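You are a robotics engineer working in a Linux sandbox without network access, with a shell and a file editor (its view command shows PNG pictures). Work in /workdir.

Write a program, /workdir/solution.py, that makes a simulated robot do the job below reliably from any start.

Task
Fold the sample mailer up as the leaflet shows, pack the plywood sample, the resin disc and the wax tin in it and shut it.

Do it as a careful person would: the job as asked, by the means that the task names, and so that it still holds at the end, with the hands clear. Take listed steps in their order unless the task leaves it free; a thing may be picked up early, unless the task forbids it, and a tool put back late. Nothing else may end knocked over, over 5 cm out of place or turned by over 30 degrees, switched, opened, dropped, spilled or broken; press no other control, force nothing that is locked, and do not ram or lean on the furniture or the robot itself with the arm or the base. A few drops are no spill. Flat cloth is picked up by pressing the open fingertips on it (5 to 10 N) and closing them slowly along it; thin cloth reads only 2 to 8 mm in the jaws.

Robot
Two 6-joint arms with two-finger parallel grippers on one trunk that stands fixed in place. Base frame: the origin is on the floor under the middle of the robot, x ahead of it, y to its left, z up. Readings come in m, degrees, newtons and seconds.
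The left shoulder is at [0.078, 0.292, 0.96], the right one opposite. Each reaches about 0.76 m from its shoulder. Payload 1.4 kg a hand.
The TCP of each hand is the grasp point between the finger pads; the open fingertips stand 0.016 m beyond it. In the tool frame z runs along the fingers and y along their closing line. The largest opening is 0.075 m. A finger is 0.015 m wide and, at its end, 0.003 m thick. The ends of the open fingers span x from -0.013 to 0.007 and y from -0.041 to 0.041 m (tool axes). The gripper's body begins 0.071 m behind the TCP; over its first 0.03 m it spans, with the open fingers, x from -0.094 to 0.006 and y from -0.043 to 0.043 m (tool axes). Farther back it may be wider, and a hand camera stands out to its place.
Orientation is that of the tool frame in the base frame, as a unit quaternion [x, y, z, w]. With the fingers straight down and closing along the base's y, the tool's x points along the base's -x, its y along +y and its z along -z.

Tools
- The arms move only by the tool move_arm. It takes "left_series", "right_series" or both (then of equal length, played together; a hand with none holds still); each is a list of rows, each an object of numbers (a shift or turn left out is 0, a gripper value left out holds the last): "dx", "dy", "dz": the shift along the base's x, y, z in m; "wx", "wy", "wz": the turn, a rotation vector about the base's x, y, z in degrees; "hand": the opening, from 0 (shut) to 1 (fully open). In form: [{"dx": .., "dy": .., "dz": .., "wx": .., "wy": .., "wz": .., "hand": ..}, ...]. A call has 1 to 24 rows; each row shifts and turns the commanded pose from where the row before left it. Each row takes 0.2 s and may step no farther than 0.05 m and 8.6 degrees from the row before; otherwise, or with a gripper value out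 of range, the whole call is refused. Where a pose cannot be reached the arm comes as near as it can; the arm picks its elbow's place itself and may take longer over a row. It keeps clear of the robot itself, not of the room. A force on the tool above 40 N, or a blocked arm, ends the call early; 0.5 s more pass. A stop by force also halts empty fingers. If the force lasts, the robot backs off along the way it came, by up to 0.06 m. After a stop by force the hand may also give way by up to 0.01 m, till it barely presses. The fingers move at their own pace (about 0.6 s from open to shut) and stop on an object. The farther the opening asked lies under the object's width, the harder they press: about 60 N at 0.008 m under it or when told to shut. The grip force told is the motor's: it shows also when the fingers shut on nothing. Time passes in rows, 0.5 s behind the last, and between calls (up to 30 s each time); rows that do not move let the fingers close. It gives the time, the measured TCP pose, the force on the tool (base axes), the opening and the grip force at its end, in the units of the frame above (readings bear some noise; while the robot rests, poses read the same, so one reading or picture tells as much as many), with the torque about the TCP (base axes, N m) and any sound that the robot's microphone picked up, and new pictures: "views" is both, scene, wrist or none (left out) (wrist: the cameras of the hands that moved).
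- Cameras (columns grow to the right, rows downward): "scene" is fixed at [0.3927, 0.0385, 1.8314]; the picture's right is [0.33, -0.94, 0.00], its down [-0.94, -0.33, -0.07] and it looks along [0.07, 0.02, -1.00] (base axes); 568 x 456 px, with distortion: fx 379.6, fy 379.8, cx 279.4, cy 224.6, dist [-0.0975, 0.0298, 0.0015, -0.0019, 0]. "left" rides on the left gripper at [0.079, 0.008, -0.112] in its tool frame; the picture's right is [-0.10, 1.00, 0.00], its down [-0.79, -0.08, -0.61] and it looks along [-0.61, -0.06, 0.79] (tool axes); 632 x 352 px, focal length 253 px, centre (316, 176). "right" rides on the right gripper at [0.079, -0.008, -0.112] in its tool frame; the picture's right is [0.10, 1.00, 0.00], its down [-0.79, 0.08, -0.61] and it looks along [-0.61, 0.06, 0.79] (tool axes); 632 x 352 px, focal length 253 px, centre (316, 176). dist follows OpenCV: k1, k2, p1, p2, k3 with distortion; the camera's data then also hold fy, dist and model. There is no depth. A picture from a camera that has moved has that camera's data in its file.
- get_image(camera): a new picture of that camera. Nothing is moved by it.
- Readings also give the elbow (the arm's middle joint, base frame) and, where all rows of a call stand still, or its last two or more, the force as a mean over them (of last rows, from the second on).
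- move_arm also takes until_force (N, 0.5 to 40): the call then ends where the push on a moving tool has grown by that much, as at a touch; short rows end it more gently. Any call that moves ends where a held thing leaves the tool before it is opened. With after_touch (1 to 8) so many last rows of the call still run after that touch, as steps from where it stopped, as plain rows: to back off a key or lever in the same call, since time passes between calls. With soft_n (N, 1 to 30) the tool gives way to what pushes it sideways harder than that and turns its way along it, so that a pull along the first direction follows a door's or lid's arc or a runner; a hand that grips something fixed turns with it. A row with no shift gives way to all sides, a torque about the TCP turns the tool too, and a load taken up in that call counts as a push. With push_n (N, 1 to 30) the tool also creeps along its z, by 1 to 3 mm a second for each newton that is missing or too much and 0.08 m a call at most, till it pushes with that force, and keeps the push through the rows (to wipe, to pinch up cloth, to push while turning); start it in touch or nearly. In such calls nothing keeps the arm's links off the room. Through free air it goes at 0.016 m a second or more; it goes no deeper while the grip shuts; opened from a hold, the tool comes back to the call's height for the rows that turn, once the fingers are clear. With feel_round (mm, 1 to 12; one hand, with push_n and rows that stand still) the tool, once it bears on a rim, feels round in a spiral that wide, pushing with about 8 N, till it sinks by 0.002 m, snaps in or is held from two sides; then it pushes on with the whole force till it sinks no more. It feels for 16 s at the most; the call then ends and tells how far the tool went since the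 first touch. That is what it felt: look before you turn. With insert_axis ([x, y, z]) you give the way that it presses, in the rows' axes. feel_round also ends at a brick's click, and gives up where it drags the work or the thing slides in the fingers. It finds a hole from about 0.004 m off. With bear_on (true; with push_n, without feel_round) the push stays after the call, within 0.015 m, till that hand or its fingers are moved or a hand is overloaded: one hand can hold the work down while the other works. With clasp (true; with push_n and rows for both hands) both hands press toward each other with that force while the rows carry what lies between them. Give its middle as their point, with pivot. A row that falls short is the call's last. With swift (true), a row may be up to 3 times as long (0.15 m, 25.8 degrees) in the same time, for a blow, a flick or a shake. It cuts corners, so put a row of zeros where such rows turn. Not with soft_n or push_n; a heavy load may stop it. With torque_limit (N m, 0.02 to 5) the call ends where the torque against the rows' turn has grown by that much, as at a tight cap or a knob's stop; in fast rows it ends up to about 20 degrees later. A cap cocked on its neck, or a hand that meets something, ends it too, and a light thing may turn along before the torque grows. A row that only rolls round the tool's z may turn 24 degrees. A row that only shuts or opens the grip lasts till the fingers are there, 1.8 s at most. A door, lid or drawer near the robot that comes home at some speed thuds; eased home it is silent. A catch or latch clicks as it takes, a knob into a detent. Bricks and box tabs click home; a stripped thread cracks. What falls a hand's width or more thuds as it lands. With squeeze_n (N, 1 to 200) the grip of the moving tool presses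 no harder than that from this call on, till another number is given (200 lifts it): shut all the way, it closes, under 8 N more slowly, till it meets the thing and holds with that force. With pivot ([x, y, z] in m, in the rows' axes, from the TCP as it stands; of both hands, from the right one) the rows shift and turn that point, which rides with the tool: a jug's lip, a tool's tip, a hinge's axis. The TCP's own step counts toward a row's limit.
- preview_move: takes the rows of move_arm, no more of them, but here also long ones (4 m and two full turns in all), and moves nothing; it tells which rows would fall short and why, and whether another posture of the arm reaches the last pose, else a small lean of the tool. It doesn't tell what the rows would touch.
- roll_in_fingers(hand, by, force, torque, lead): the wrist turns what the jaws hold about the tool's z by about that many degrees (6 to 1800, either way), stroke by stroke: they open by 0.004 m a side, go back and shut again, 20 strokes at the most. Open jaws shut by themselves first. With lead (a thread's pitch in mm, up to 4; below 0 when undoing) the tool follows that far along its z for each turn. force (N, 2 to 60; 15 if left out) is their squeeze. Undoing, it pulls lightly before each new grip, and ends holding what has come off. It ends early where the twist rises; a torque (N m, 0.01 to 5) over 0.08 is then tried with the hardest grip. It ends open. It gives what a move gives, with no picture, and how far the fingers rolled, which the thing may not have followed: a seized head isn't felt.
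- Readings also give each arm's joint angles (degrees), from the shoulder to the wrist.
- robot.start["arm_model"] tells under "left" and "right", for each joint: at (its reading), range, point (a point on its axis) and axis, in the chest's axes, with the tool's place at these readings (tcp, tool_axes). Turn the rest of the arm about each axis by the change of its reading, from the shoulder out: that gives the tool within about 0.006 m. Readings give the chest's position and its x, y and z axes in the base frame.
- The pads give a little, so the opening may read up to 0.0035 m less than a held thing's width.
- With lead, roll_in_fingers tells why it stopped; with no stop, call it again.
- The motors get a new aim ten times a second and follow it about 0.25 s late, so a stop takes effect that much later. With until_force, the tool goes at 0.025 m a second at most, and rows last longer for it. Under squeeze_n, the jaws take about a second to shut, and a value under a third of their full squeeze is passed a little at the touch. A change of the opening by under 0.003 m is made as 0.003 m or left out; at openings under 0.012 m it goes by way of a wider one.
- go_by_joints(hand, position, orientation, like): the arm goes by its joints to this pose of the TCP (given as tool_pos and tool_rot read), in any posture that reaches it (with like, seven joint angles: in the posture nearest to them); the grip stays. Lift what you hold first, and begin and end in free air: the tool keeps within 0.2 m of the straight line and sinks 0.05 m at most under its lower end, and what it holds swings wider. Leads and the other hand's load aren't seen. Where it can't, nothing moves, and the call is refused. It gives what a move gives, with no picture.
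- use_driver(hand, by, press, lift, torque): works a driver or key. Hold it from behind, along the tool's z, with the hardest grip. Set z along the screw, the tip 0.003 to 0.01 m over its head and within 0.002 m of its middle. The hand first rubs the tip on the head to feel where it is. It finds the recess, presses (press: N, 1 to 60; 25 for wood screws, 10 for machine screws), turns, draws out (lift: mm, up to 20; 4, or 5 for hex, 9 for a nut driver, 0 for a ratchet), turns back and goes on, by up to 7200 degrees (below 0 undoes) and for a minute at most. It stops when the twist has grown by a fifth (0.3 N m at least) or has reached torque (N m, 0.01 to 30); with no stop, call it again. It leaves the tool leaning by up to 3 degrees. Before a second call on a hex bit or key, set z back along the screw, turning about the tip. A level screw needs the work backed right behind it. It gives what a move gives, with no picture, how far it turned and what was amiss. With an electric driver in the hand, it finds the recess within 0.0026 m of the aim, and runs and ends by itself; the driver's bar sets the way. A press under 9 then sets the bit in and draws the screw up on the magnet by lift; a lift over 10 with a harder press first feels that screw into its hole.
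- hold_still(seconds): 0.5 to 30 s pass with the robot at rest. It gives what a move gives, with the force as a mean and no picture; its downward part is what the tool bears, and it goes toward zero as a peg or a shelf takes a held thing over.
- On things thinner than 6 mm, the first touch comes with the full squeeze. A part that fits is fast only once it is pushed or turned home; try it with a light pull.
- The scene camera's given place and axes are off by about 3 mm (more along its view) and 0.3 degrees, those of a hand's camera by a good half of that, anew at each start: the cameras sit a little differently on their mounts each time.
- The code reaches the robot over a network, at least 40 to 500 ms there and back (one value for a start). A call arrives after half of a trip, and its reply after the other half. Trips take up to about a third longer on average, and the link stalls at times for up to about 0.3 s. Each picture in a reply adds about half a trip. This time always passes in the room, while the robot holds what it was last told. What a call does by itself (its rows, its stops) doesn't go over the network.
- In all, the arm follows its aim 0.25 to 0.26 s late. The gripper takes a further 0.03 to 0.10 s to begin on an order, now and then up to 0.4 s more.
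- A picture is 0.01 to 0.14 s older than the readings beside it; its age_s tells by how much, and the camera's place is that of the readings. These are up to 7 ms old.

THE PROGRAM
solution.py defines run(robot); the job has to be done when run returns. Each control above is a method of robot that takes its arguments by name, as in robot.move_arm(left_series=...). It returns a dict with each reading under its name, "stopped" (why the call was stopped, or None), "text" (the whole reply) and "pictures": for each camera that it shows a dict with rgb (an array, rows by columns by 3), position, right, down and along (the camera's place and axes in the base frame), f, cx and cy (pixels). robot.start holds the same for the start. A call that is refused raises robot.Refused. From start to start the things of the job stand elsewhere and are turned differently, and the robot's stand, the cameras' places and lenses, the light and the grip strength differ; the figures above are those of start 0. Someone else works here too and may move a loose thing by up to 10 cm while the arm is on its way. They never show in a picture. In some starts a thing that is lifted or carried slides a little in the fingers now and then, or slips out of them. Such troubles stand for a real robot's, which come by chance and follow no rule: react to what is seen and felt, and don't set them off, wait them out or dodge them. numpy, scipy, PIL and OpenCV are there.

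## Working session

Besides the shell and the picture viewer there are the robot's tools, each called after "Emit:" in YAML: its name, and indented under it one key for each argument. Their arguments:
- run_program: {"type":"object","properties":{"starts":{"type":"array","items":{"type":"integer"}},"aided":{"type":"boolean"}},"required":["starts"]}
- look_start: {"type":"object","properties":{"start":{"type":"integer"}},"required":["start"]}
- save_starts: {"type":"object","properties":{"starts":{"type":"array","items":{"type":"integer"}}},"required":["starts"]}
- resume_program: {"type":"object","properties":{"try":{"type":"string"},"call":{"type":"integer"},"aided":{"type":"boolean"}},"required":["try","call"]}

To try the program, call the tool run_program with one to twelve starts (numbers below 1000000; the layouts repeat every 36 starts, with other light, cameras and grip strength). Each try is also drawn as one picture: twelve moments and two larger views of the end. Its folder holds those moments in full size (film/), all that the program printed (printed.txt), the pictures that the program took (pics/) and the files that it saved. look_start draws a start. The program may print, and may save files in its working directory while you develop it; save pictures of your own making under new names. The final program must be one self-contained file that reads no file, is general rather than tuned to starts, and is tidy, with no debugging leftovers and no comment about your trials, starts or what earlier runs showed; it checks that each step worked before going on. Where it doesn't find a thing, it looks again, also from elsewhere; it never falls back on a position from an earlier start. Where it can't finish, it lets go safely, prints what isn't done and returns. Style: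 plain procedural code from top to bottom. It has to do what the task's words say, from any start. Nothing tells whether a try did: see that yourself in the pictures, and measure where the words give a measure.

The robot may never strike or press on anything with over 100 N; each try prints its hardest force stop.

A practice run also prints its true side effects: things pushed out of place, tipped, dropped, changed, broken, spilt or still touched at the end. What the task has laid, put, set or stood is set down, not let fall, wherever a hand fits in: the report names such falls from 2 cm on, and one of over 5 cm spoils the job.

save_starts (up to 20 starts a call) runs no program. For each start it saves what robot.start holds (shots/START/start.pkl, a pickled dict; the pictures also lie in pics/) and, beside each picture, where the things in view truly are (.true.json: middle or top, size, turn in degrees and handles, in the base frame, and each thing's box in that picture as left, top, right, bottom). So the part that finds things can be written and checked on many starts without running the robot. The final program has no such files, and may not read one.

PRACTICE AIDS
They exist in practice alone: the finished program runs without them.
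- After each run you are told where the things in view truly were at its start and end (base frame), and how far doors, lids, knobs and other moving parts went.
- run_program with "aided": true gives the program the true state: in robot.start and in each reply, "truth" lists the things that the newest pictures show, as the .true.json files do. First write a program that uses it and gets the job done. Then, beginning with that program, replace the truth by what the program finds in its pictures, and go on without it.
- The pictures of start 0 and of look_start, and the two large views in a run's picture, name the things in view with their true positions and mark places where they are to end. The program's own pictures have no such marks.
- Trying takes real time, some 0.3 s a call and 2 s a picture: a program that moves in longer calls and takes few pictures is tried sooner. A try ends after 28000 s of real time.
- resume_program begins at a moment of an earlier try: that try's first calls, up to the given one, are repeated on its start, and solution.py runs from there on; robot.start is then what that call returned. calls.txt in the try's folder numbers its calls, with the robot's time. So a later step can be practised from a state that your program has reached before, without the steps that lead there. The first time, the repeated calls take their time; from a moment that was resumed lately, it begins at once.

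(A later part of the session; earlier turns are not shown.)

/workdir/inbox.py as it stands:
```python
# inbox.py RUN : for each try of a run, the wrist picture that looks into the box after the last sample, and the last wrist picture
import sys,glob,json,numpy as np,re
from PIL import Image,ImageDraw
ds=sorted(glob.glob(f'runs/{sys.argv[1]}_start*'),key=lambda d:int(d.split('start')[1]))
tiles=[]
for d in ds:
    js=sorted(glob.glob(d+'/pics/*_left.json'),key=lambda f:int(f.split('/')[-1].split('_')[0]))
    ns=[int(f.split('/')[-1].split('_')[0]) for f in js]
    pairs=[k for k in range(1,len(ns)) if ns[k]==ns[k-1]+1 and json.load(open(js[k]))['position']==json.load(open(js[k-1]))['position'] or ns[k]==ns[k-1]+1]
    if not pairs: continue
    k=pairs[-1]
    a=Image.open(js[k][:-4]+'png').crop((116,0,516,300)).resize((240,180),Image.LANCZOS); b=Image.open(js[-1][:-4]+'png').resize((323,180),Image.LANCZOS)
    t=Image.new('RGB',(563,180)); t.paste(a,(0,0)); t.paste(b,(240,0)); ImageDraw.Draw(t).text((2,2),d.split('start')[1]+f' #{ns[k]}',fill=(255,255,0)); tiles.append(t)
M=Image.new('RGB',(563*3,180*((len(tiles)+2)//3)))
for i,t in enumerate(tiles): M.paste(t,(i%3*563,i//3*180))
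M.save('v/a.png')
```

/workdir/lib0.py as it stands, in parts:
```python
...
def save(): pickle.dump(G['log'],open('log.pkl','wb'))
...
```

```bash
cd /workdir && python3 inbox.py 085 && python3 -c "
from PIL import Image
im=Image.open('v/a.png'); im.resize((im.width*3//4,im.height*3//4),Image.LANCZOS).save('v/a.png')"; cmp solution.py final_v084.py && cmp solution.py runs/085_start1047/solution.py && echo same; cat runs/08[45]_start*/printed.txt | sort | uniq -c
```

```text
same
     24 The mailer is folded, packed and shut.
```

View /workdir/v/a.png

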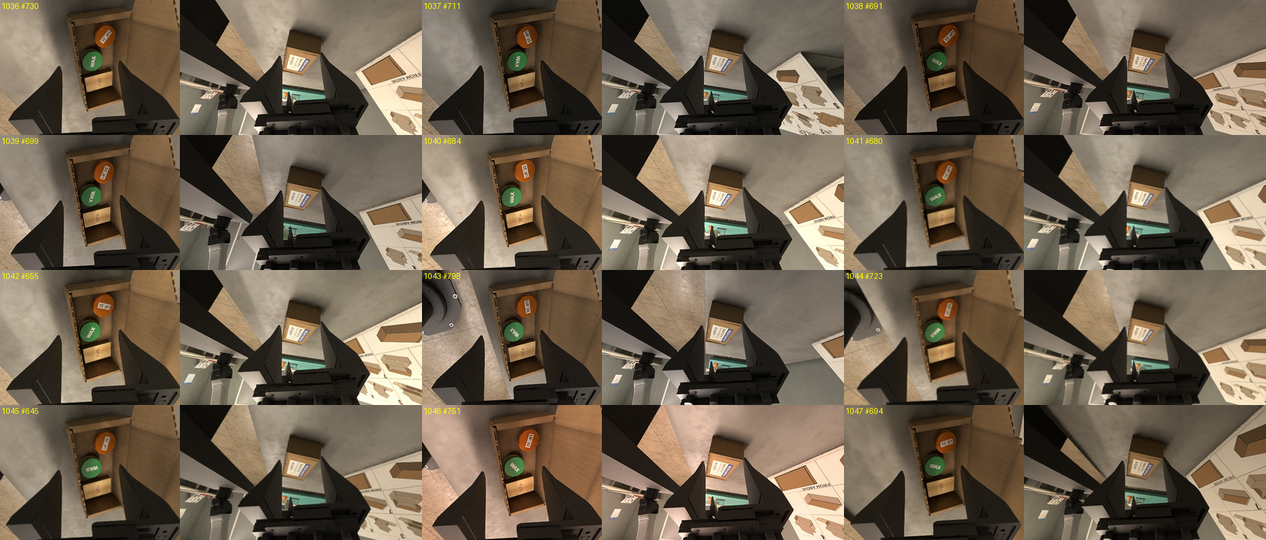

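Emit:
run_program:
  starts: [1048,1049,1050,1051,1052,1053,1054,1055,1056,1057,1058,1059]

```text
start 1048: the program ran to its end; ended at 862 s after 721 calls; force stops 0; side effects: none; picture: runs/086_start1048/film.png
truly, at the start (base frame, m): sample mailer middle [0.355, 0.135, 0.741], turned -102.0 degrees; plywood sample middle [0.463, -0.236, 0.749], turned 150.0 degrees; sample mailer inside top [0.359, 0.134, 0.743], turned -102.0 degrees; resin disc middle [0.385, -0.092, 0.748], turned -145.0 degrees; wax tin middle [0.328, 0.432, 0.749], turned 171.0 degrees; sample mailer left front ear middle [0.307, 0.263, 0.741], turned to -0.0 degrees (shut 90.0, open 0.0); sample mailer left outer wall middle [0.382, 0.259, 0.741], turned to -0.0 degrees (shut 90.0, open 0.0); sample mailer front wall middle [0.282, 0.151, 0.741], turned to 0.0 degrees (shut 90.0, open 0.0); sample mailer left wall top middle [0.389, 0.291, 0.741], turned to -0.0 degrees (shut 90.0, open 0.0); sample mailer left inner wall middle [0.396, 0.322, 0.741], turned to -0.0 degrees (shut 90.0, open 0.0); sample mailer left back ear middle [0.452, 0.231, 0.741], turned to 0.0 degrees (shut 90.0, open 0.0); sample mailer back wall middle [0.429, 0.119, 0.741], turned to -0.0 degrees (shut 90.0, open 0.0); sample mailer right front ear middle [0.258, 0.038, 0.741], turned to -0.0 degrees (shut 90.0, open 0.0); sample mailer left lid wing middle [0.524, 0.208, 0.741], turned to 0.0 degrees (shut 90.0, open 0.0); sample mailer right outer wall middle [0.328, 0.01, 0.741], turned to -0.0 degrees (shut 90.0, open 0.0); sample mailer lid middle [0.501, 0.103, 0.741], turned to -0.0 degrees (shut 90.0, open 0.0)
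truly, at the end (base frame, m): sample mailer right wall top middle [0.409, -0.08, 0.799], turned to 94.3 degrees (shut 90.0, open 0.0); sample mailer left wall top middle [0.402, 0.111, 0.799], turned to 94.8 degrees (shut 90.0, open 0.0); sample mailer right outer wall middle [0.409, -0.083, 0.771], turned to 89.5 degrees (shut 90.0, open 0.0); sample mailer right inner wall middle [0.409, -0.076, 0.771], turned to 85.0 degrees (shut 90.0, open 0.0); sample mailer left outer wall middle [0.402, 0.114, 0.771], turned to 89.5 degrees (shut 90.0, open 0.0); sample mailer left inner wall middle [0.402, 0.107, 0.771], turned to 84.4 degrees (shut 90.0, open 0.0); sample mailer left lid wing middle [0.404, 0.102, 0.777], turned to 92.7 degrees (shut 90.0, open 0.0); sample mailer lid middle [0.406, 0.016, 0.797], turned to 91.3 degrees (shut 90.0, open 0.0); sample mailer front wall middle [0.359, 0.014, 0.77], turned to 89.1 degrees (shut 90.0, open 0.0)
truly, parts that move: sample mailer left front ear turns from 90 (shut) to 0 (open) degrees: -0 at the start, -13 to 154.9 on the way, 89.4 at the end; sample mailer left outer wall turns from 90 (shut) to 0 (open) degrees: -0 at the start, -0.1 to 90.1 on the way, 89.5 at the end; sample mailer front wall turns from 90 (shut) to 0 (open) degrees: 0 at the start, 0 to 141 on the way, 89.1 at the end; sample mailer left wall top turns from 90 (shut) to 0 (open) degrees: -0 at the start, -0 to 152.2 on the way, 94.8 at the end; sample mailer left inner wall turns from 90 (shut) to 0 (open) degrees: -0 at the start, -1.4 to 113.9 on the way, 84.4 at the end; sample mailer left back ear turns from 90 (shut) to 0 (open) degrees: 0 at the start, -1 to 146.6 on the way, 89.4 at the end; sample mailer back wall turns from 90 (shut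) to 0 (open) degrees: -0 at the start, -0.1 to 106.3 on the way, 91.3 at the end; sample mailer right front ear turns from 90 (shut) to 0 (open) degrees: -0 at the start, -13 to 167.1 on the way, 89.5 at the end
The mailer is folded, packed and shut.

start 1049: the program ran to its end; ended at 1036 s after 767 calls; force stops 0; side effects: none; picture: runs/086_start1049/film.png
truly, at the start (base frame, m): sample mailer middle [0.472, -0.044, 0.741], turned -69.0 degrees; plywood sample middle [0.647, -0.245, 0.749], turned -121.0 degrees; sample mailer inside top [0.476, -0.042, 0.743], turned -69.0 degrees; resin disc middle [0.371, -0.272, 0.748], turned 118.0 degrees; wax tin middle [0.526, 0.275, 0.749], turned 158.0 degrees; sample mailer right front ear middle [0.443, -0.177, 0.741], turned to -0.0 degrees (shut 90.0, open 0.0); sample mailer left front ear middle [0.363, 0.038, 0.741], turned to -0.0 degrees (shut 90.0, open 0.0); sample mailer left wall top middle [0.416, 0.106, 0.741], turned to -0.0 degrees (shut 90.0, open 0.0); sample mailer left inner wall middle [0.405, 0.136, 0.741], turned to -0.0 degrees (shut 90.0, open 0.0); sample mailer left outer wall middle [0.427, 0.076, 0.741], turned to -0.0 degrees (shut 90.0, open 0.0); sample mailer right wall top middle [0.528, -0.193, 0.741], turned to -0.0 degrees (shut 90.0, open 0.0); sample mailer front wall middle [0.402, -0.07, 0.741], turned to 0.0 degrees (shut 90.0, open 0.0); sample mailer right outer wall middle [0.517, -0.163, 0.741], turned to -0.0 degrees (shut 90.0, open 0.0); sample mailer right inner wall middle [0.539, -0.223, 0.741], turned to -0.0 degrees (shut 90.0, open 0.0); sample mailer left back ear middle [0.501, 0.09, 0.741], turned to 0.0 degrees (shut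 90.0, open 0.0); sample mailer right back ear middle [0.582, -0.125, 0.741], turned to 0.0 degrees (shut 90.0, open 0.0)
truly, at the end (base frame, m): sample mailer left wall top middle [0.428, 0.111, 0.799], turned to 94.5 degrees (shut 90.0, open 0.0); sample mailer left outer wall middle [0.428, 0.114, 0.771], turned to 89.5 degrees (shut 90.0, open 0.0); sample mailer left inner wall middle [0.428, 0.107, 0.771], turned to 84.8 degrees (shut 90.0, open 0.0); sample mailer left lid wing middle [0.429, 0.101, 0.777], turned to 93.2 degrees (shut 90.0, open 0.0); sample mailer right wall top middle [0.417, -0.08, 0.799], turned to 94.4 degrees (shut 90.0, open 0.0); sample mailer right outer wall middle [0.417, -0.083, 0.771], turned to 89.5 degrees (shut 90.0, open 0.0); sample mailer right inner wall middle [0.417, -0.076, 0.771], turned to 84.9 degrees (shut 90.0, open 0.0); sample mailer right lid wing middle [0.419, -0.07, 0.777], turned to 94.5 degrees (shut 90.0, open 0.0); sample mailer front wall middle [0.376, 0.018, 0.77], turned to 89.1 degrees (shut 90.0, open 0.0); sample mailer tuck flap middle [0.379, 0.018, 0.77], turned to 88.2 degrees (shut 90.0, open 0.0); sample mailer lid middle [0.423, 0.015, 0.797], turned to 91.4 degrees (shut 90.0, open 0.0); sample mailer back wall middle [0.468, 0.013, 0.771], turned to 91.3 degrees (shut 90.0, open 0.0)
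truly, parts that move: sample mailer right front ear turns from 90 (shut) to 0 (open) degrees: -0 at the start, -8.3 to 158.9 on the way, 89.4 at the end; sample mailer left front ear turns from 90 (shut) to 0 (open) degrees: -0 at the start, -8.3 to 161.5 on the way, 89.4 at the end; sample mailer left wall top turns from 90 (shut) to 0 (open) degrees: -0 at the start, -0 to 155 on the way, 94.5 at the end; sample mailer left inner wall turns from 90 (shut) to 0 (open) degrees: -0 at the start, -0.8 to 111.4 on the way, 84.8 at the end; sample mailer left outer wall turns from 90 (shut) to 0 (open) degrees: -0 at the start, -0.1 to 90.4 on the way, 89.5 at the end; sample mailer right wall top turns from 90 (shut) to 0 (open) degrees: -0 at the start, -0.1 to 154 on the way, 94.4 at the end; sample mailer front wall turns from 90 (shut) to 0 (open) degrees: 0 at the start, 0 to 138.8 on the way, 89.1 at the end; sample mailer right outer wall turns from 90 (shut) to 0 (open) degrees: -0 at the start, -0.2 to 90.4 on the way, 89.5 at the end
The mailer is folded, packed and shut.

start 1050: the program ran to its end; ended at 964 s after 760 calls; force stops 0; side effects: none; picture: runs/086_start1050/film.png
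truly, at the start (base frame, m): sample mailer middle [0.434, 0.168, 0.741], turned -115.0 degrees; plywood sample middle [0.483, -0.231, 0.749], turned -102.0 degrees; sample mailer inside top [0.437, 0.167, 0.743], turned -115.0 degrees; resin disc middle [0.453, -0.059, 0.748], turned -117.0 degrees; wax tin middle [0.508, 0.465, 0.749], turned -48.0 degrees; sample mailer left front ear middle [0.415, 0.304, 0.741], turned to -0.0 degrees (shut 90.0, open 0.0); sample mailer right inner wall middle [0.354, -0.005, 0.741], turned to -0.0 degrees (shut 90.0, open 0.0); sample mailer front wall middle [0.365, 0.2, 0.741], turned to 0.0 degrees (shut 90.0, open 0.0); sample mailer right wall top middle [0.367, 0.023, 0.741], turned to -0.0 degrees (shut 90.0, open 0.0); sample mailer left outer wall middle [0.487, 0.284, 0.741], turned to -0.0 degrees (shut 90.0, open 0.0); sample mailer left wall top middle [0.501, 0.314, 0.741], turned to -0.0 degrees (shut 90.0, open 0.0); sample mailer right outer wall middle [0.38, 0.053, 0.741], turned to -0.0 degrees (shut 90.0, open 0.0); sample mailer left inner wall middle [0.514, 0.342, 0.741], turned to -0.0 degrees (shut 90.0, open 0.0); sample mailer right back ear middle [0.453, 0.033, 0.741], turned to 0.0 degrees (shut 90.0, open 0.0); sample mailer right front ear middle [0.318, 0.095, 0.741], turned to -0.0 degrees (shut 90.0, open 0.0); sample mailer left back ear middle [0.549, 0.242, 0.741], turned to 0.0 degrees (shut 90.0, open 0.0)
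truly, at the end (base frame, m): sample mailer middle [0.425, 0.018, 0.741], turned -93.0 degrees; sample mailer left wall top middle [0.43, 0.113, 0.799], turned to 94.5 degrees (shut 90.0, open 0.0); sample mailer left outer wall middle [0.43, 0.116, 0.771], turned to 89.5 degrees (shut 90.0, open 0.0); sample mailer left inner wall middle [0.43, 0.109, 0.771], turned to 84.8 degrees (shut 90.0, open 0.0); sample mailer right wall top middle [0.419, -0.077, 0.799], turned to 94.8 degrees (shut 90.0, open 0.0); sample mailer left lid wing middle [0.431, 0.104, 0.776], turned to 92.6 degrees (shut 90.0, open 0.0); sample mailer right outer wall middle [0.419, -0.08, 0.771], turned to 89.5 degrees (shut 90.0, open 0.0); sample mailer right inner wall middle [0.42, -0.073, 0.771], turned to 84.5 degrees (shut 90.0, open 0.0); sample mailer front wall middle [0.378, 0.021, 0.77], turned to 89.1 degrees (shut 90.0, open 0.0); sample mailer tuck flap middle [0.381, 0.021, 0.769], turned to 88.1 degrees (shut 90.0, open 0.0); sample mailer lid middle [0.425, 0.018, 0.797], turned to 91.5 degrees (shut 90.0, open 0.0)
truly, parts that move: sample mailer left front ear turns from 90 (shut) to 0 (open) degrees: -0 at the start, -13.1 to 165.8 on the way, 89.4 at the end; sample mailer right inner wall turns from 90 (shut) to 0 (open) degrees: -0 at the start, -0.7 to 112.9 on the way, 84.5 at the end; sample mailer front wall turns from 90 (shut) to 0 (open) degrees: 0 at the start, 0 to 141.1 on the way, 89.1 at the end; sample mailer right wall top turns from 90 (shut) to 0 (open) degrees: -0 at the start, -0 to 150.2 on the way, 94.8 at the end; sample mailer left outer wall turns from 90 (shut) to 0 (open) degrees: -0 at the start, -0.1 to 90.4 on the way, 89.5 at the end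; sample mailer left wall top turns from 90 (shut) to 0 (open) degrees: -0 at the start, -0 to 157.6 on the way, 94.5 at the end; sample mailer right outer wall turns from 90 (shut) to 0 (open) degrees: -0 at the start, -0.2 to 90.2 on the way, 89.5 at the end; sample mailer left inner wall turns from 90 (shut) to 0 (open) degrees: -0 at the start, -4 to 111.2 on the way, 84.8 at the end
The mailer is folded, packed and shut.

start 1051: the program ran to its end; ended at 1151 s after 809 calls; force stops 0; side effects: none; picture: runs/086_start1051/film.png
truly, at the start (base frame, m): sample mailer middle [0.392, 0.149, 0.741], turned 164.0 degrees; plywood sample middle [0.346, -0.206, 0.749], turned 147.0 degrees; sample mailer inside top [0.391, 0.145, 0.743], turned 164.0 degrees; resin disc middle [0.507, -0.221, 0.748], turned -4.0 degrees; wax tin middle [0.302, 0.323, 0.749], turned 29.0 degrees; sample mailer tuck flap middle [0.332, -0.063, 0.741], turned to -0.0 degrees (shut 90.0, open 0.0); sample mailer lid middle [0.351, 0.005, 0.741], turned to -0.0 degrees (shut 90.0, open 0.0); sample mailer front wall middle [0.413, 0.221, 0.741], turned to 0.0 degrees (shut 90.0, open 0.0); sample mailer right front ear middle [0.302, 0.251, 0.741], turned to -0.0 degrees (shut 90.0, open 0.0); sample mailer right outer wall middle [0.269, 0.184, 0.741], turned to -0.0 degrees (shut 90.0, open 0.0); sample mailer right lid wing middle [0.248, 0.035, 0.741], turned to 0.0 degrees (shut 90.0, open 0.0); sample mailer left lid wing middle [0.455, -0.024, 0.741], turned to 0.0 degrees (shut 90.0, open 0.0); sample mailer right wall top middle [0.238, 0.192, 0.741], turned to -0.0 degrees (shut 90.0, open 0.0); sample mailer back wall middle [0.371, 0.076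, 0.741], turned to -0.0 degrees (shut 90.0, open 0.0); sample mailer right back ear middle [0.261, 0.109, 0.741], turned to 0.0 degrees (shut 90.0, open 0.0); sample mailer right inner wall middle [0.208, 0.201, 0.741], turned to -0.0 degrees (shut 90.0, open 0.0)
truly, at the end (base frame, m): sample mailer left wall top middle [0.415, 0.125, 0.799], turned to 94.3 degrees (shut 90.0, open 0.0); sample mailer left outer wall middle [0.415, 0.128, 0.771], turned to 89.5 degrees (shut 90.0, open 0.0); sample mailer left inner wall middle [0.415, 0.121, 0.771], turned to 85.0 degrees (shut 90.0, open 0.0); sample mailer left lid wing middle [0.417, 0.115, 0.777], turned to 93.8 degrees (shut 90.0, open 0.0); sample mailer right wall top middle [0.42, -0.066, 0.799], turned to 94.2 degrees (shut 90.0, open 0.0); sample mailer right outer wall middle [0.42, -0.069, 0.771], turned to 89.5 degrees (shut 90.0, open 0.0); sample mailer right inner wall middle [0.42, -0.062, 0.771], turned to 85.1 degrees (shut 90.0, open 0.0); sample mailer lid middle [0.418, 0.03, 0.797], turned to 91.4 degrees (shut 90.0, open 0.0); sample mailer front wall middle [0.371, 0.028, 0.77], turned to 89.1 degrees (shut 90.0, open 0.0); sample mailer back wall middle [0.463, 0.031, 0.771], turned to 91.3 degrees (shut 90.0, open 0.0)
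truly, parts that move: sample mailer tuck flap turns from 90 (shut) to 0 (open) degrees: -0 at the start, -3.3 to 136.6 on the way, 88.2 at the end; sample mailer lid turns from 90 (shut) to 0 (open) degrees: -0 at the start, -14.3 to 91.5 on the way, 91.4 at the end; sample mailer front wall turns from 90 (shut) to 0 (open) degrees: 0 at the start, -0.1 to 142.1 on the way, 89.1 at the end; sample mailer right front ear turns from 90 (shut) to 0 (open) degrees: -0 at the start, -15.7 to 164.4 on the way, 89.4 at the end; sample mailer right outer wall turns from 90 (shut) to 0 (open) degrees: -0 at the start, -0.2 to 90.4 on the way, 89.5 at the end; sample mailer right lid wing turns from 90 (shut) to 0 (open) degrees: 0 at the start, -1.2 to 163.5 on the way, 94.5 at the end; sample mailer left lid wing turns from 90 (shut) to 0 (open) degrees: 0 at the start, 0 to 162.5 on the way, 93.8 at the end; sample mailer right wall top turns from 90 (shut) to 0 (open) degrees: -0 at the start, -0 to 151.8 on the way, 94.2 at the end
The mailer is folded, packed and shut.

start 1052: the program ran to its end; ended at 978 s after 914 calls; force stops 0; side effects: none; picture: runs/086_start1052/film.png
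truly, at the start (base frame, m): sample mailer middle [0.445, 0.069, 0.741], turned 40.0 degrees; plywood sample middle [0.393, -0.259, 0.749], turned -60.0 degrees; sample mailer inside top [0.443, 0.072, 0.743], turned 40.0 degrees; resin disc middle [0.488, -0.186, 0.748], turned -142.0 degrees; wax tin middle [0.483, 0.43, 0.749], turned 51.0 degrees; sample mailer left inner wall middle [0.299, -0.055, 0.741], turned to -0.0 degrees (shut 90.0, open 0.0); sample mailer left wall top middle [0.323, -0.035, 0.741], turned to -0.0 degrees (shut 90.0, open 0.0); sample mailer left outer wall middle [0.348, -0.014, 0.741], turned to -0.0 degrees (shut 90.0, open 0.0); sample mailer left front ear middle [0.406, -0.062, 0.741], turned to -0.0 degrees (shut 90.0, open 0.0); sample mailer left lid wing middle [0.267, 0.113, 0.741], turned to 0.0 degrees (shut 90.0, open 0.0); sample mailer left back ear middle [0.31, 0.051, 0.741], turned to 0.0 degrees (shut 90.0, open 0.0); sample mailer lid middle [0.349, 0.183, 0.741], turned to -0.0 degrees (shut 90.0, open 0.0); sample mailer back wall middle [0.396, 0.127, 0.741], turned to -0.0 degrees (shut 90.0, open 0.0); sample mailer tuck flap middle [0.303, 0.236, 0.741], turned to -0.0 degrees (shut 90.0, open 0.0); sample mailer front wall middle [0.494, 0.011, 0.741], turned to -0.0 degrees (shut 90.0, open 0.0); sample mailer right lid wing middle [0.431, 0.252, 0.741], turned to 0.0 degrees (shut 90.0, open 0.0)
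truly, at the end (base frame, m): sample mailer left wall top middle [0.419, 0.112, 0.799], turned to 94.4 degrees (shut 90.0, open 0.0); sample mailer left outer wall middle [0.419, 0.115, 0.771], turned to 89.5 degrees (shut 90.0, open 0.0); sample mailer left inner wall middle [0.419, 0.108, 0.771], turned to 84.9 degrees (shut 90.0, open 0.0); sample mailer left lid wing middle [0.421, 0.102, 0.777], turned to 93.3 degrees (shut 90.0, open 0.0); sample mailer right wall top middle [0.418, -0.079, 0.799], turned to 94.3 degrees (shut 90.0, open 0.0); sample mailer right outer wall middle [0.418, -0.082, 0.771], turned to 89.5 degrees (shut 90.0, open 0.0); sample mailer right inner wall middle [0.418, -0.075, 0.771], turned to 84.9 degrees (shut 90.0, open 0.0); sample mailer front wall middle [0.372, 0.017, 0.77], turned to 89.1 degrees (shut 90.0, open 0.0); sample mailer lid middle [0.419, 0.017, 0.797], turned to 91.4 degrees (shut 90.0, open 0.0)
truly, parts that move: sample mailer left inner wall turns from 90 (shut) to 0 (open) degrees: -0 at the start, -0 to 111.2 on the way, 84.9 at the end; sample mailer left wall top turns from 90 (shut) to 0 (open) degrees: -0 at the start, -0 to 152.3 on the way, 94.4 at the end; sample mailer left outer wall turns from 90 (shut) to 0 (open) degrees: -0 at the start, -0.4 to 90.8 on the way, 89.5 at the end; sample mailer left front ear turns from 90 (shut) to 0 (open) degrees: -0 at the start, -12.4 to 162.2 on the way, 89.4 at the end; sample mailer left lid wing turns from 90 (shut) to 0 (open) degrees: 0 at the start, -0.1 to 162.9 on the way, 93.3 at the end; sample mailer left back ear turns from 90 (shut) to 0 (open) degrees: 0 at the start, -1 to 148.7 on the way, 89.4 at the end; sample mailer lid turns from 90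 (shut) to 0 (open) degrees: -0 at the start, -11.7 to 91.5 on the way, 91.4 at the end; sample mailer back wall turns from 90 (shut) to 0 (open) degrees: -0 at the start, -0.5 to 91.4 on the way, 91.3 at the end
The mailer is folded, packed and shut.

start 1053: the program ran to its end; ended at 1079 s after 765 calls; force stops 0; side effects: none; picture: runs/086_start1053/film.png
truly, at the start (base frame, m): sample mailer middle [0.448, 0.101, 0.741], turned -99.0 degrees; plywood sample middle [0.486, -0.219, 0.749], turned -88.0 degrees; sample mailer inside top [0.452, 0.1, 0.743], turned -99.0 degrees; resin disc middle [0.349, -0.08, 0.748], turned -128.0 degrees; wax tin middle [0.432, 0.445, 0.749], turned -43.0 degrees; sample mailer left front ear middle [0.394, 0.226, 0.741], turned to -0.0 degrees (shut 90.0, open 0.0); sample mailer front wall middle [0.374, 0.113, 0.741], turned to 0.0 degrees (shut 90.0, open 0.0); sample mailer left outer wall middle [0.469, 0.227, 0.741], turned to -0.0 degrees (shut 90.0, open 0.0); sample mailer left wall top middle [0.474, 0.259, 0.741], turned to -0.0 degrees (shut 90.0, open 0.0); sample mailer right front ear middle [0.357, -0.001, 0.741], turned to -0.0 degrees (shut 90.0, open 0.0); sample mailer left inner wall middle [0.479, 0.29, 0.741], turned to -0.0 degrees (shut 90.0, open 0.0); sample mailer right inner wall middle [0.418, -0.088, 0.741], turned to -0.0 degrees (shut 90.0, open 0.0); sample mailer right wall top middle [0.423, -0.057, 0.741], turned to -0.0 degrees (shut 90.0, open 0.0); sample mailer left back ear middle [0.54, 0.202, 0.741], turned to 0.0 degrees (shut 90.0, open 0.0); sample mailer back wall middle [0.523, 0.089, 0.741], turned to -0.0 degrees (shut 90.0, open 0.0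); sample mailer right outer wall middle [0.428, -0.025, 0.741], turned to -0.0 degrees (shut 90.0, open 0.0)
truly, at the end (base frame, m): sample mailer middle [0.402, 0.007, 0.741], turned -89.0 degrees; sample mailer left wall top middle [0.401, 0.103, 0.799], turned to 94.3 degrees (shut 90.0, open 0.0); sample mailer right wall top middle [0.404, -0.088, 0.799], turned to 94.7 degrees (shut 90.0, open 0.0); sample mailer left outer wall middle [0.401, 0.106, 0.771], turned to 89.5 degrees (shut 90.0, open 0.0); sample mailer left inner wall middle [0.401, 0.099, 0.771], turned to 84.9 degrees (shut 90.0, open 0.0); sample mailer right outer wall middle [0.404, -0.091, 0.771], turned to 89.5 degrees (shut 90.0, open 0.0); sample mailer left lid wing middle [0.403, 0.093, 0.777], turned to 93.8 degrees (shut 90.0, open 0.0); sample mailer right inner wall middle [0.404, -0.084, 0.771], turned to 84.6 degrees (shut 90.0, open 0.0); sample mailer lid middle [0.403, 0.007, 0.797], turned to 91.4 degrees (shut 90.0, open 0.0); sample mailer front wall middle [0.355, 0.007, 0.77], turned to 89.1 degrees (shut 90.0, open 0.0)
truly, parts that move: sample mailer left front ear turns from 90 (shut) to 0 (open) degrees: -0 at the start, -20 to 159.8 on the way, 89.4 at the end; sample mailer front wall turns from 90 (shut) to 0 (open) degrees: 0 at the start, 0 to 143.5 on the way, 89.1 at the end; sample mailer left outer wall turns from 90 (shut) to 0 (open) degrees: -0 at the start, -0.1 to 90.4 on the way, 89.5 at the end; sample mailer left wall top turns from 90 (shut) to 0 (open) degrees: -0 at the start, -0.1 to 152.7 on the way, 94.3 at the end; sample mailer right front ear turns from 90 (shut) to 0 (open) degrees: -0 at the start, -20 to 162.9 on the way, 89.4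 at the end; sample mailer left inner wall turns from 90 (shut) to 0 (open) degrees: -0 at the start, -0.4 to 111.1 on the way, 84.9 at the end; sample mailer right inner wall turns from 90 (shut) to 0 (open) degrees: -0 at the start, -1.7 to 111.1 on the way, 84.6 at the end; sample mailer right wall top turns from 90 (shut) to 0 (open) degrees: -0 at the start, -0.1 to 104.7 on the way, 94.7 at the end
The mailer is folded, packed and shut.

start 1054: the program ran to its end; ended at 985 s after 773 calls; force stops 0; side effects: none; picture: runs/086_start1054/film.png
truly, at the start (base frame, m): sample mailer middle [0.499, 0.103, 0.741], turned 24.0 degrees; plywood sample middle [0.321, -0.169, 0.749], turned 120.0 degrees; sample mailer inside top [0.497, 0.107, 0.743], turned 24.0 degrees; resin disc middle [0.443, -0.191, 0.748], turned 29.0 degrees; wax tin middle [0.508, 0.484, 0.749], turned 22.0 degrees; sample mailer left inner wall middle [0.324, 0.025, 0.741], turned to -0.0 degrees (shut 90.0, open 0.0); sample mailer left lid wing middle [0.339, 0.195, 0.741], turned to 0.0 degrees (shut 90.0, open 0.0); sample mailer left wall top middle [0.353, 0.038, 0.741], turned to -0.0 degrees (shut 90.0, open 0.0); sample mailer tuck flap middle [0.409, 0.304, 0.741], turned to -0.0 degrees (shut 90.0, open 0.0); sample mailer left outer wall middle [0.382, 0.051, 0.741], turned to -0.0 degrees (shut 90.0, open 0.0); sample mailer lid middle [0.437, 0.24, 0.741], turned to -0.0 degrees (shut 90.0, open 0.0); sample mailer left back ear middle [0.364, 0.124, 0.741], turned to 0.0 degrees (shut 90.0, open 0.0); sample mailer left front ear middle [0.424, -0.011, 0.741], turned to -0.0 degrees (shut 90.0, open 0.0); sample mailer back wall middle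 [0.468, 0.172, 0.741], turned to -0.0 degrees (shut 90.0, open 0.0); sample mailer right lid wing middle [0.536, 0.284, 0.741], turned to 0.0 degrees (shut 90.0, open 0.0); sample mailer front wall middle [0.53, 0.035, 0.741], turned to 0.0 degrees (shut 90.0, open 0.0)
truly, at the end (base frame, m): sample mailer right wall top middle [0.405, -0.098, 0.799], turned to 94.3 degrees (shut 90.0, open 0.0); sample mailer left wall top middle [0.418, 0.092, 0.799], turned to 94.5 degrees (shut 90.0, open 0.0); sample mailer right outer wall middle [0.405, -0.101, 0.771], turned to 89.5 degrees (shut 90.0, open 0.0); sample mailer right inner wall middle [0.405, -0.094, 0.771], turned to 84.9 degrees (shut 90.0, open 0.0); sample mailer left outer wall middle [0.418, 0.095, 0.771], turned to 89.5 degrees (shut 90.0, open 0.0); sample mailer left inner wall middle [0.418, 0.088, 0.771], turned to 84.8 degrees (shut 90.0, open 0.0); sample mailer left lid wing middle [0.419, 0.082, 0.777], turned to 93.8 degrees (shut 90.0, open 0.0); sample mailer lid middle [0.412, -0.003, 0.798], turned to 91.2 degrees (shut 90.0, open 0.0); sample mailer front wall middle [0.365, 0.0, 0.77], turned to 89.1 degrees (shut 90.0, open 0.0)
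truly, parts that move: sample mailer left inner wall turns from 90 (shut) to 0 (open) degrees: -0 at the start, -1.1 to 112.9 on the way, 84.8 at the end; sample mailer left lid wing turns from 90 (shut) to 0 (open) degrees: 0 at the start, 0 to 162.8 on the way, 93.8 at the end; sample mailer left wall top turns from 90 (shut) to 0 (open) degrees: -0 at the start, -0 to 153.4 on the way, 94.5 at the end; sample mailer tuck flap turns from 90 (shut) to 0 (open) degrees: -0 at the start, -3.2 to 137.2 on the way, 88.4 at the end; sample mailer left outer wall turns from 90 (shut) to 0 (open) degrees: -0 at the start, -0.3 to 90.4 on the way, 89.5 at the end; sample mailer lid turns from 90 (shut) to 0 (open) degrees: -0 at the start, -12 to 91.5 on the way, 91.2 at the end; sample mailer left back ear turns from 90 (shut) to 0 (open) degrees: 0 at the start, -1.1 to 150.4 on the way, 89.4 at the end; sample mailer left front ear turns from 90 (shut) to 0 (open) degrees: -0 at the start, -10.6 to 155.8 on the way, 89.4 at the end
The mailer is folded, packed and shut.

start 1055: the program ran to its end; ended at 1154 s after 783 calls; force stops 0; side effects: none; picture: runs/086_start1055/film.png
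truly, at the start (base frame, m): sample mailer middle [0.27, 0.08, 0.741], turned -65.0 degrees; plywood sample middle [0.373, -0.242, 0.749], turned -80.0 degrees; sample mailer inside top [0.273, 0.081, 0.743], turned -65.0 degrees; resin disc middle [0.564, -0.009, 0.748], turned 168.0 degrees; wax tin middle [0.357, 0.343, 0.749], turned -62.0 degrees; sample mailer right inner wall middle [0.352, -0.093, 0.741], turned to -0.0 degrees (shut 90.0, open 0.0); sample mailer right wall top middle [0.338, -0.065, 0.741], turned to -0.0 degrees (shut 90.0, open 0.0); sample mailer right outer wall middle [0.324, -0.035, 0.741], turned to -0.0 degrees (shut 90.0, open 0.0); sample mailer right front ear middle [0.252, -0.056, 0.741], turned to -0.0 degrees (shut 90.0, open 0.0); sample mailer left back ear middle [0.287, 0.215, 0.741], turned to 0.0 degrees (shut 90.0, open 0.0); sample mailer left lid wing middle [0.358, 0.241, 0.741], turned to 0.0 degrees (shut 90.0, open 0.0); sample mailer right back ear middle [0.386, 0.007, 0.741], turned to 0.0 degrees (shut 90.0, open 0.0); sample mailer left outer wall middle [0.215, 0.195, 0.741], turned to -0.0 degrees (shut 90.0, open 0.0); sample mailer back wall middle [0.338, 0.112, 0.741], turned to -0.0 degrees (shut 90.0, open 0.0); sample mailer lid middle [0.405, 0.144, 0.741], turned to -0.0 degrees (shut 90.0, open 0.0); sample mailer left wall top middle [0.201, 0.224, 0.741], turned to -0.0 degrees (shut 90.0, open 0.0)
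truly, at the end (base frame, m): sample mailer middle [0.417, 0.003, 0.741], turned -92.0 degrees; sample mailer right wall top middle [0.414, -0.092, 0.799], turned to 94.0 degrees (shut 90.0, open 0.0); sample mailer left wall top middle [0.421, 0.098, 0.799], turned to 94.5 degrees (shut 90.0, open 0.0); sample mailer right outer wall middle [0.414, -0.095, 0.771], turned to 89.5 degrees (shut 90.0, open 0.0); sample mailer left outer wall middle [0.421, 0.102, 0.771], turned to 89.5 degrees (shut 90.0, open 0.0); sample mailer right inner wall middle [0.414, -0.088, 0.771], turned to 85.2 degrees (shut 90.0, open 0.0); sample mailer left inner wall middle [0.421, 0.095, 0.771], turned to 84.7 degrees (shut 90.0, open 0.0); sample mailer left lid wing middle [0.422, 0.089, 0.777], turned to 92.6 degrees (shut 90.0, open 0.0); sample mailer front wall middle [0.371, 0.005, 0.77], turned to 89.1 degrees (shut 90.0, open 0.0); sample mailer lid middle [0.418, 0.003, 0.797], turned to 91.4 degrees (shut 90.0, open 0.0)
truly, parts that move: sample mailer right inner wall turns from 90 (shut) to 0 (open) degrees: -0 at the start, -1.5 to 110.3 on the way, 85.2 at the end; sample mailer right wall top turns from 90 (shut) to 0 (open) degrees: -0 at the start, -0 to 153.8 on the way, 94 at the end; sample mailer right outer wall turns from 90 (shut) to 0 (open) degrees: -0 at the start, -0.2 to 90.4 on the way, 89.5 at the end; sample mailer right front ear turns from 90 (shut) to 0 (open) degrees: -0 at the start, -10.5 to 166.5 on the way, 89.4 at the end; sample mailer left back ear turns from 90 (shut) to 0 (open) degrees: 0 at the start, -1 to 147.3 on the way, 89.4 at the end; sample mailer left lid wing turns from 90 (shut) to 0 (open) degrees: 0 at the start, 0 to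 163.1 on the way, 92.6 at the end; sample mailer right back ear turns from 90 (shut) to 0 (open) degrees: 0 at the start, -5.2 to 150 on the way, 89.4 at the end; sample mailer left outer wall turns from 90 (shut) to 0 (open) degrees: -0 at the start, -0.1 to 90.5 on the way, 89.5 at the end
The mailer is folded, packed and shut.

start 1056: the program ran to its end; ended at 902 s after 829 calls; force stops 0; side effects: none; picture: runs/086_start1056/film.png
truly, at the start (base frame, m): sample mailer middle [0.41, 0.075, 0.741], turned -158.0 degrees; plywood sample middle [0.284, -0.331, 0.749], turned -171.0 degrees; sample mailer inside top [0.412, 0.072, 0.743], turned -158.0 degrees; resin disc middle [0.325, -0.234, 0.748], turned -9.0 degrees; wax tin middle [0.298, 0.228, 0.749], turned -36.0 degrees; sample mailer right front ear middle [0.276, 0.101, 0.741], turned to -0.0 degrees (shut 90.0, open 0.0); sample mailer front wall middle [0.382, 0.145, 0.741], turned to 0.0 degrees (shut 90.0, open 0.0); sample mailer right outer wall middle [0.292, 0.027, 0.741], turned to -0.0 degrees (shut 90.0, open 0.0); sample mailer right wall top middle [0.262, 0.015, 0.741], turned to -0.0 degrees (shut 90.0, open 0.0); sample mailer right lid wing middle [0.366, -0.103, 0.741], turned to 0.0 degrees (shut 90.0, open 0.0); sample mailer right inner wall middle [0.233, 0.003, 0.741], turned to -0.0 degrees (shut 90.0, open 0.0); sample mailer right back ear middle [0.331, -0.036, 0.741], turned to 0.0 degrees (shut 90.0, open 0.0); sample mailer back wall middle [0.439, 0.005, 0.741], turned to -0.0 degrees (shut 90.0, open 0.0); sample mailer left front ear middle [0.489, 0.187, 0.741], turned to -0.0 degrees (shut 90.0, open 0.0); sample mailer left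 outer wall middle [0.528, 0.123, 0.741], turned to -0.0 degrees (shut 90.0, open 0.0); sample mailer lid middle [0.466, -0.063, 0.741], turned to -0.0 degrees (shut 90.0, open 0.0)
truly, at the end (base frame, m): sample mailer left wall top middle [0.407, 0.097, 0.799], turned to 94.8 degrees (shut 90.0, open 0.0); sample mailer right wall top middle [0.416, -0.093, 0.799], turned to 94.3 degrees (shut 90.0, open 0.0); sample mailer left outer wall middle [0.407, 0.1, 0.771], turned to 89.5 degrees (shut 90.0, open 0.0); sample mailer left inner wall middle [0.408, 0.093, 0.771], turned to 84.5 degrees (shut 90.0, open 0.0); sample mailer left lid wing middle [0.409, 0.087, 0.777], turned to 93.2 degrees (shut 90.0, open 0.0); sample mailer right outer wall middle [0.416, -0.097, 0.771], turned to 89.5 degrees (shut 90.0, open 0.0); sample mailer right inner wall middle [0.416, -0.09, 0.771], turned to 85.0 degrees (shut 90.0, open 0.0); sample mailer lid middle [0.412, 0.002, 0.797], turned to 91.5 degrees (shut 90.0, open 0.0); sample mailer front wall middle [0.365, 0.0, 0.77], turned to 89.1 degrees (shut 90.0, open 0.0)
truly, parts that move: sample mailer right front ear turns from 90 (shut) to 0 (open) degrees: -0 at the start, -13.7 to 166.8 on the way, 89.4 at the end; sample mailer front wall turns from 90 (shut) to 0 (open) degrees: 0 at the start, 0 to 141.4 on the way, 89.1 at the end; sample mailer right outer wall turns from 90 (shut) to 0 (open) degrees: -0 at the start, -0.2 to 90.4 on the way, 89.5 at the end; sample mailer right wall top turns from 90 (shut) to 0 (open) degrees: -0 at the start, -0.1 to 99.3 on the way, 94.3 at the end; sample mailer right lid wing turns from 90 (shut) to 0 (open) degrees: 0 at the start, 0 to 163.7 on the way, 93.9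 at the end; sample mailer right inner wall turns from 90 (shut) to 0 (open) degrees: -0 at the start, -0.1 to 111.8 on the way, 85 at the end; sample mailer right back ear turns from 90 (shut) to 0 (open) degrees: 0 at the start, -5.8 to 157.6 on the way, 89.4 at the end; sample mailer back wall turns from 90 (shut) to 0 (open) degrees: -0 at the start, -0.4 to 91.4 on the way, 91.3 at the end
The mailer is folded, packed and shut.

start 1057: the program ran to its end; ended at 884 s after 779 calls; force stops 0; side effects: none; picture: runs/086_start1057/film.png
truly, at the start (base frame, m): sample mailer middle [0.384, 0.075, 0.741], turned -79.0 degrees; plywood sample middle [0.401, -0.325, 0.749], turned -78.0 degrees; sample mailer inside top [0.388, 0.076, 0.743], turned -79.0 degrees; resin disc middle [0.643, -0.057, 0.748], turned -41.0 degrees; wax tin middle [0.464, 0.295, 0.749], turned -100.0 degrees; sample mailer right front ear middle [0.335, -0.052, 0.741], turned to -0.0 degrees (shut 90.0, open 0.0); sample mailer right wall top middle [0.416, -0.082, 0.741], turned to -0.0 degrees (shut 90.0, open 0.0); sample mailer right outer wall middle [0.41, -0.05, 0.741], turned to -0.0 degrees (shut 90.0, open 0.0); sample mailer right inner wall middle [0.422, -0.112, 0.741], turned to -0.0 degrees (shut 90.0, open 0.0); sample mailer left front ear middle [0.289, 0.173, 0.741], turned to -0.0 degrees (shut 90.0, open 0.0); sample mailer front wall middle [0.31, 0.06, 0.741], turned to 0.0 degrees (shut 90.0, open 0.0); sample mailer left outer wall middle [0.359, 0.2, 0.741], turned to -0.0 degrees (shut 90.0, open 0.0); sample mailer left wall top middle [0.352, 0.232, 0.741], turned to -0.0 degrees (shut 90.0, open 0.0); sample mailer right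 back ear middle [0.48, -0.023, 0.741], turned to 0.0 degrees (shut 90.0, open 0.0); sample mailer left inner wall middle [0.346, 0.263, 0.741], turned to -0.0 degrees (shut 90.0, open 0.0); sample mailer left back ear middle [0.434, 0.203, 0.741], turned to 0.0 degrees (shut 90.0, open 0.0)
truly, at the end (base frame, m): sample mailer left wall top middle [0.42, 0.118, 0.799], turned to 94.5 degrees (shut 90.0, open 0.0); sample mailer left outer wall middle [0.42, 0.122, 0.771], turned to 89.5 degrees (shut 90.0, open 0.0); sample mailer left lid wing middle [0.421, 0.109, 0.777], turned to 93.5 degrees (shut 90.0, open 0.0); sample mailer right wall top middle [0.409, -0.072, 0.799], turned to 94.3 degrees (shut 90.0, open 0.0); sample mailer right outer wall middle [0.409, -0.075, 0.771], turned to 89.5 degrees (shut 90.0, open 0.0); sample mailer right inner wall middle [0.41, -0.068, 0.771], turned to 84.9 degrees (shut 90.0, open 0.0); sample mailer front wall middle [0.368, 0.026, 0.77], turned to 89.1 degrees (shut 90.0, open 0.0); sample mailer lid middle [0.415, 0.023, 0.797], turned to 91.5 degrees (shut 90.0, open 0.0)
truly, parts that move: sample mailer right front ear turns from 90 (shut) to 0 (open) degrees: -0 at the start, -12.7 to 161.7 on the way, 89.4 at the end; sample mailer right wall top turns from 90 (shut) to 0 (open) degrees: -0 at the start, -0 to 152 on the way, 94.3 at the end; sample mailer right outer wall turns from 90 (shut) to 0 (open) degrees: -0 at the start, -0.2 to 90.4 on the way, 89.5 at the end; sample mailer right inner wall turns from 90 (shut) to 0 (open) degrees: -0 at the start, -0.2 to 111.3 on the way, 84.9 at the end; sample mailer left front ear turns from 90 (shut) to 0 (open) degrees: -0 at the start, -12.7 to 156.3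 on the way, 89.4 at the end; sample mailer front wall turns from 90 (shut) to 0 (open) degrees: 0 at the start, 0 to 140.9 on the way, 89.1 at the end; sample mailer left outer wall turns from 90 (shut) to 0 (open) degrees: -0 at the start, -0.1 to 90.4 on the way, 89.5 at the end; sample mailer left wall top turns from 90 (shut) to 0 (open) degrees: -0 at the start, -0 to 152.2 on the way, 94.5 at the end
The mailer is folded, packed and shut.

start 1058: the program ran to its end; ended at 1096 s after 777 calls; force stops 0; side effects: none; picture: runs/086_start1058/film.png
truly, at the start (base frame, m): sample mailer middle [0.392, 0.032, 0.741], turned -15.0 degrees; plywood sample middle [0.258, -0.121, 0.749], turned 162.0 degrees; sample mailer inside top [0.393, 0.035, 0.743], turned -15.0 degrees; resin disc middle [0.347, -0.128, 0.748], turned -135.0 degrees; wax tin middle [0.319, 0.36, 0.749], turned -34.0 degrees; sample mailer left lid wing middle [0.326, 0.203, 0.741], turned to 0.0 degrees (shut 90.0, open 0.0); sample mailer lid middle [0.43, 0.176, 0.741], turned to -0.0 degrees (shut 90.0, open 0.0); sample mailer left back ear middle [0.3, 0.133, 0.741], turned to 0.0 degrees (shut 90.0, open 0.0); sample mailer back wall middle [0.411, 0.105, 0.741], turned to -0.0 degrees (shut 90.0, open 0.0); sample mailer tuck flap middle [0.449, 0.244, 0.741], turned to -0.0 degrees (shut 90.0, open 0.0); sample mailer left outer wall middle [0.268, 0.065, 0.741], turned to -0.0 degrees (shut 90.0, open 0.0); sample mailer left wall top middle [0.237, 0.073, 0.741], turned to -0.0 degrees (shut 90.0, open 0.0); sample mailer right lid wing middle [0.534, 0.148, 0.741], turned to 0.0 degrees (shut 90.0, open 0.0); sample mailer left inner wall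 middle [0.207, 0.081, 0.741], turned to -0.0 degrees (shut 90.0, open 0.0); sample mailer right back ear middle [0.522, 0.073, 0.741], turned to 0.0 degrees (shut 90.0, open 0.0); sample mailer left front ear middle [0.261, -0.01, 0.741], turned to -0.0 degrees (shut 90.0, open 0.0)
truly, at the end (base frame, m): sample mailer left wall top middle [0.433, 0.093, 0.799], turned to 94.5 degrees (shut 90.0, open 0.0); sample mailer left outer wall middle [0.433, 0.096, 0.771], turned to 89.5 degrees (shut 90.0, open 0.0); sample mailer left inner wall middle [0.433, 0.089, 0.771], turned to 84.8 degrees (shut 90.0, open 0.0); sample mailer right wall top middle [0.422, -0.097, 0.799], turned to 94.1 degrees (shut 90.0, open 0.0); sample mailer left lid wing middle [0.434, 0.083, 0.777], turned to 94.3 degrees (shut 90.0, open 0.0); sample mailer right outer wall middle [0.422, -0.101, 0.771], turned to 89.5 degrees (shut 90.0, open 0.0); sample mailer right inner wall middle [0.423, -0.094, 0.771], turned to 85.2 degrees (shut 90.0, open 0.0); sample mailer right lid wing middle [0.424, -0.087, 0.777], turned to 95.3 degrees (shut 90.0, open 0.0); sample mailer front wall middle [0.381, 0.0, 0.77], turned to 89.1 degrees (shut 90.0, open 0.0); sample mailer lid middle [0.428, -0.002, 0.797], turned to 91.4 degrees (shut 90.0, open 0.0)
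truly, parts that move: sample mailer left lid wing turns from 90 (shut) to 0 (open) degrees: 0 at the start, -0.1 to 162.8 on the way, 94.3 at the end; sample mailer lid turns from 90 (shut) to 0 (open) degrees: -0 at the start, -12 to 91.5 on the way, 91.4 at the end; sample mailer left back ear turns from 90 (shut) to 0 (open) degrees: 0 at the start, -1 to 151.2 on the way, 89.4 at the end; sample mailer back wall turns from 90 (shut) to 0 (open) degrees: -0 at the start, -0.7 to 91.4 on the way, 91.3 at the end; sample mailer tuck flap turns from 90 (shut) to 0 (open) degrees: -0 at the start, -3 to 138.8 on the way, 88.2 at the end; sample mailer left outer wall turns from 90 (shut) to 0 (open) degrees: -0 at the start, -0.1 to 90.4 on the way, 89.5 at the end; sample mailer left wall top turns from 90 (shut) to 0 (open) degrees: -0 at the start, -0 to 156.7 on the way, 94.5 at the end; sample mailer right lid wing turns from 90 (shut) to 0 (open) degrees: 0 at the start, -1.3 to 164.7 on the way, 95.3 at the end
The mailer is folded, packed and shut.

start 1059: the program ran to its end; ended at 839 s after 769 calls; force stops 0; side effects: none; picture: runs/086_start1059/film.png
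truly, at the start (base frame, m): sample mailer middle [0.393, 0.075, 0.741], turned -89.0 degrees; plywood sample middle [0.452, -0.227, 0.749], turned -45.0 degrees; sample mailer inside top [0.397, 0.075, 0.743], turned -89.0 degrees; resin disc middle [0.531, -0.104, 0.748], turned 92.0 degrees; wax tin middle [0.273, 0.337, 0.749], turned 83.0 degrees; sample mailer right front ear middle [0.32, -0.041, 0.741], turned to -0.0 degrees (shut 90.0, open 0.0); sample mailer left outer wall middle [0.392, 0.202, 0.741], turned to -0.0 degrees (shut 90.0, open 0.0); sample mailer left front ear middle [0.318, 0.189, 0.741], turned to -0.0 degrees (shut 90.0, open 0.0); sample mailer right wall top middle [0.395, -0.085, 0.741], turned to -0.0 degrees (shut 90.0, open 0.0); sample mailer right outer wall middle [0.394, -0.053, 0.741], turned to -0.0 degrees (shut 90.0, open 0.0); sample mailer left wall top middle [0.392, 0.235, 0.741], turned to -0.0 degrees (shut 90.0, open 0.0); sample mailer right inner wall middle [0.395, -0.116, 0.741], turned to -0.0 degrees (shut 90.0, open 0.0); sample mailer front wall middle [0.318, 0.074, 0.741], turned to 0.0 degrees (shut 90.0, open 0.0); sample mailer left back ear middle [0.466, 0.191, 0.741], turned to 0.0 degrees (shut 90.0, open 0.0); sample mailer left inner wall middle [0.391, 0.266, 0.741], turned to -0.0 degrees (shut 90.0, open 0.0); sample mailer back wall middle [0.469, 0.076, 0.741], turned to -0.0 degrees (shut 90.0, open 0.0)
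truly, at the end (base frame, m): sample mailer left wall top middle [0.412, 0.108, 0.799], turned to 94.5 degrees (shut 90.0, open 0.0); sample mailer left outer wall middle [0.412, 0.111, 0.771], turned to 89.5 degrees (shut 90.0, open 0.0); sample mailer left inner wall middle [0.412, 0.104, 0.771], turned to 84.7 degrees (shut 90.0, open 0.0); sample mailer left lid wing middle [0.414, 0.098, 0.777], turned to 94.0 degrees (shut 90.0, open 0.0); sample mailer right wall top middle [0.412, -0.083, 0.799], turned to 94.3 degrees (shut 90.0, open 0.0); sample mailer right outer wall middle [0.412, -0.086, 0.771], turned to 89.5 degrees (shut 90.0, open 0.0); sample mailer right inner wall middle [0.412, -0.079, 0.771], turned to 84.9 degrees (shut 90.0, open 0.0); sample mailer lid middle [0.412, 0.012, 0.797], turned to 91.5 degrees (shut 90.0, open 0.0); sample mailer front wall middle [0.365, 0.012, 0.77], turned to 89.1 degrees (shut 90.0, open 0.0); sample mailer back wall middle [0.458, 0.012, 0.771], turned to 91.3 degrees (shut 90.0, open 0.0)
truly, parts that move: sample mailer right front ear turns from 90 (shut) to 0 (open) degrees: -0 at the start, -13.9 to 168.7 on the way, 89.4 at the end; sample mailer left outer wall turns from 90 (shut) to 0 (open) degrees: -0 at the start, -0.1 to 90.4 on the way, 89.5 at the end; sample mailer left front ear turns from 90 (shut) to 0 (open) degrees: -0 at the start, -13.9 to 158.8 on the way, 89.4 at the end; sample mailer right wall top turns from 90 (shut) to 0 (open) degrees: -0 at the start, -0.1 to 99.2 on the way, 94.3 at the end; sample mailer right outer wall turns from 90 (shut) to 0 (open) degrees: -0 at the start, -0.2 to 90.4 on the way, 89.5 at the end; sample mailer left wall top turns from 90 (shut)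 to 0 (open) degrees: -0 at the start, -0 to 156.5 on the way, 94.5 at the end; sample mailer right inner wall turns from 90 (shut) to 0 (open) degrees: -0 at the start, -0 to 111.1 on the way, 84.9 at the end; sample mailer front wall turns from 90 (shut) to 0 (open) degrees: 0 at the start, 0 to 141.5 on the way, 89.1 at the end
The mailer is folded, packed and shut.
```

```bash
cd /workdir && python3 inbox.py 086 && python3 -c "
from PIL import Image
im=Image.open('v/a.png'); im.resize((im.width*3//4,im.height*3//4),Image.LANCZOS).save('v/a.png')"; cmp solution.py final_v084.py && cmp solution.py runs/086_start1059/solution.py && echo same
```

```text
same
```

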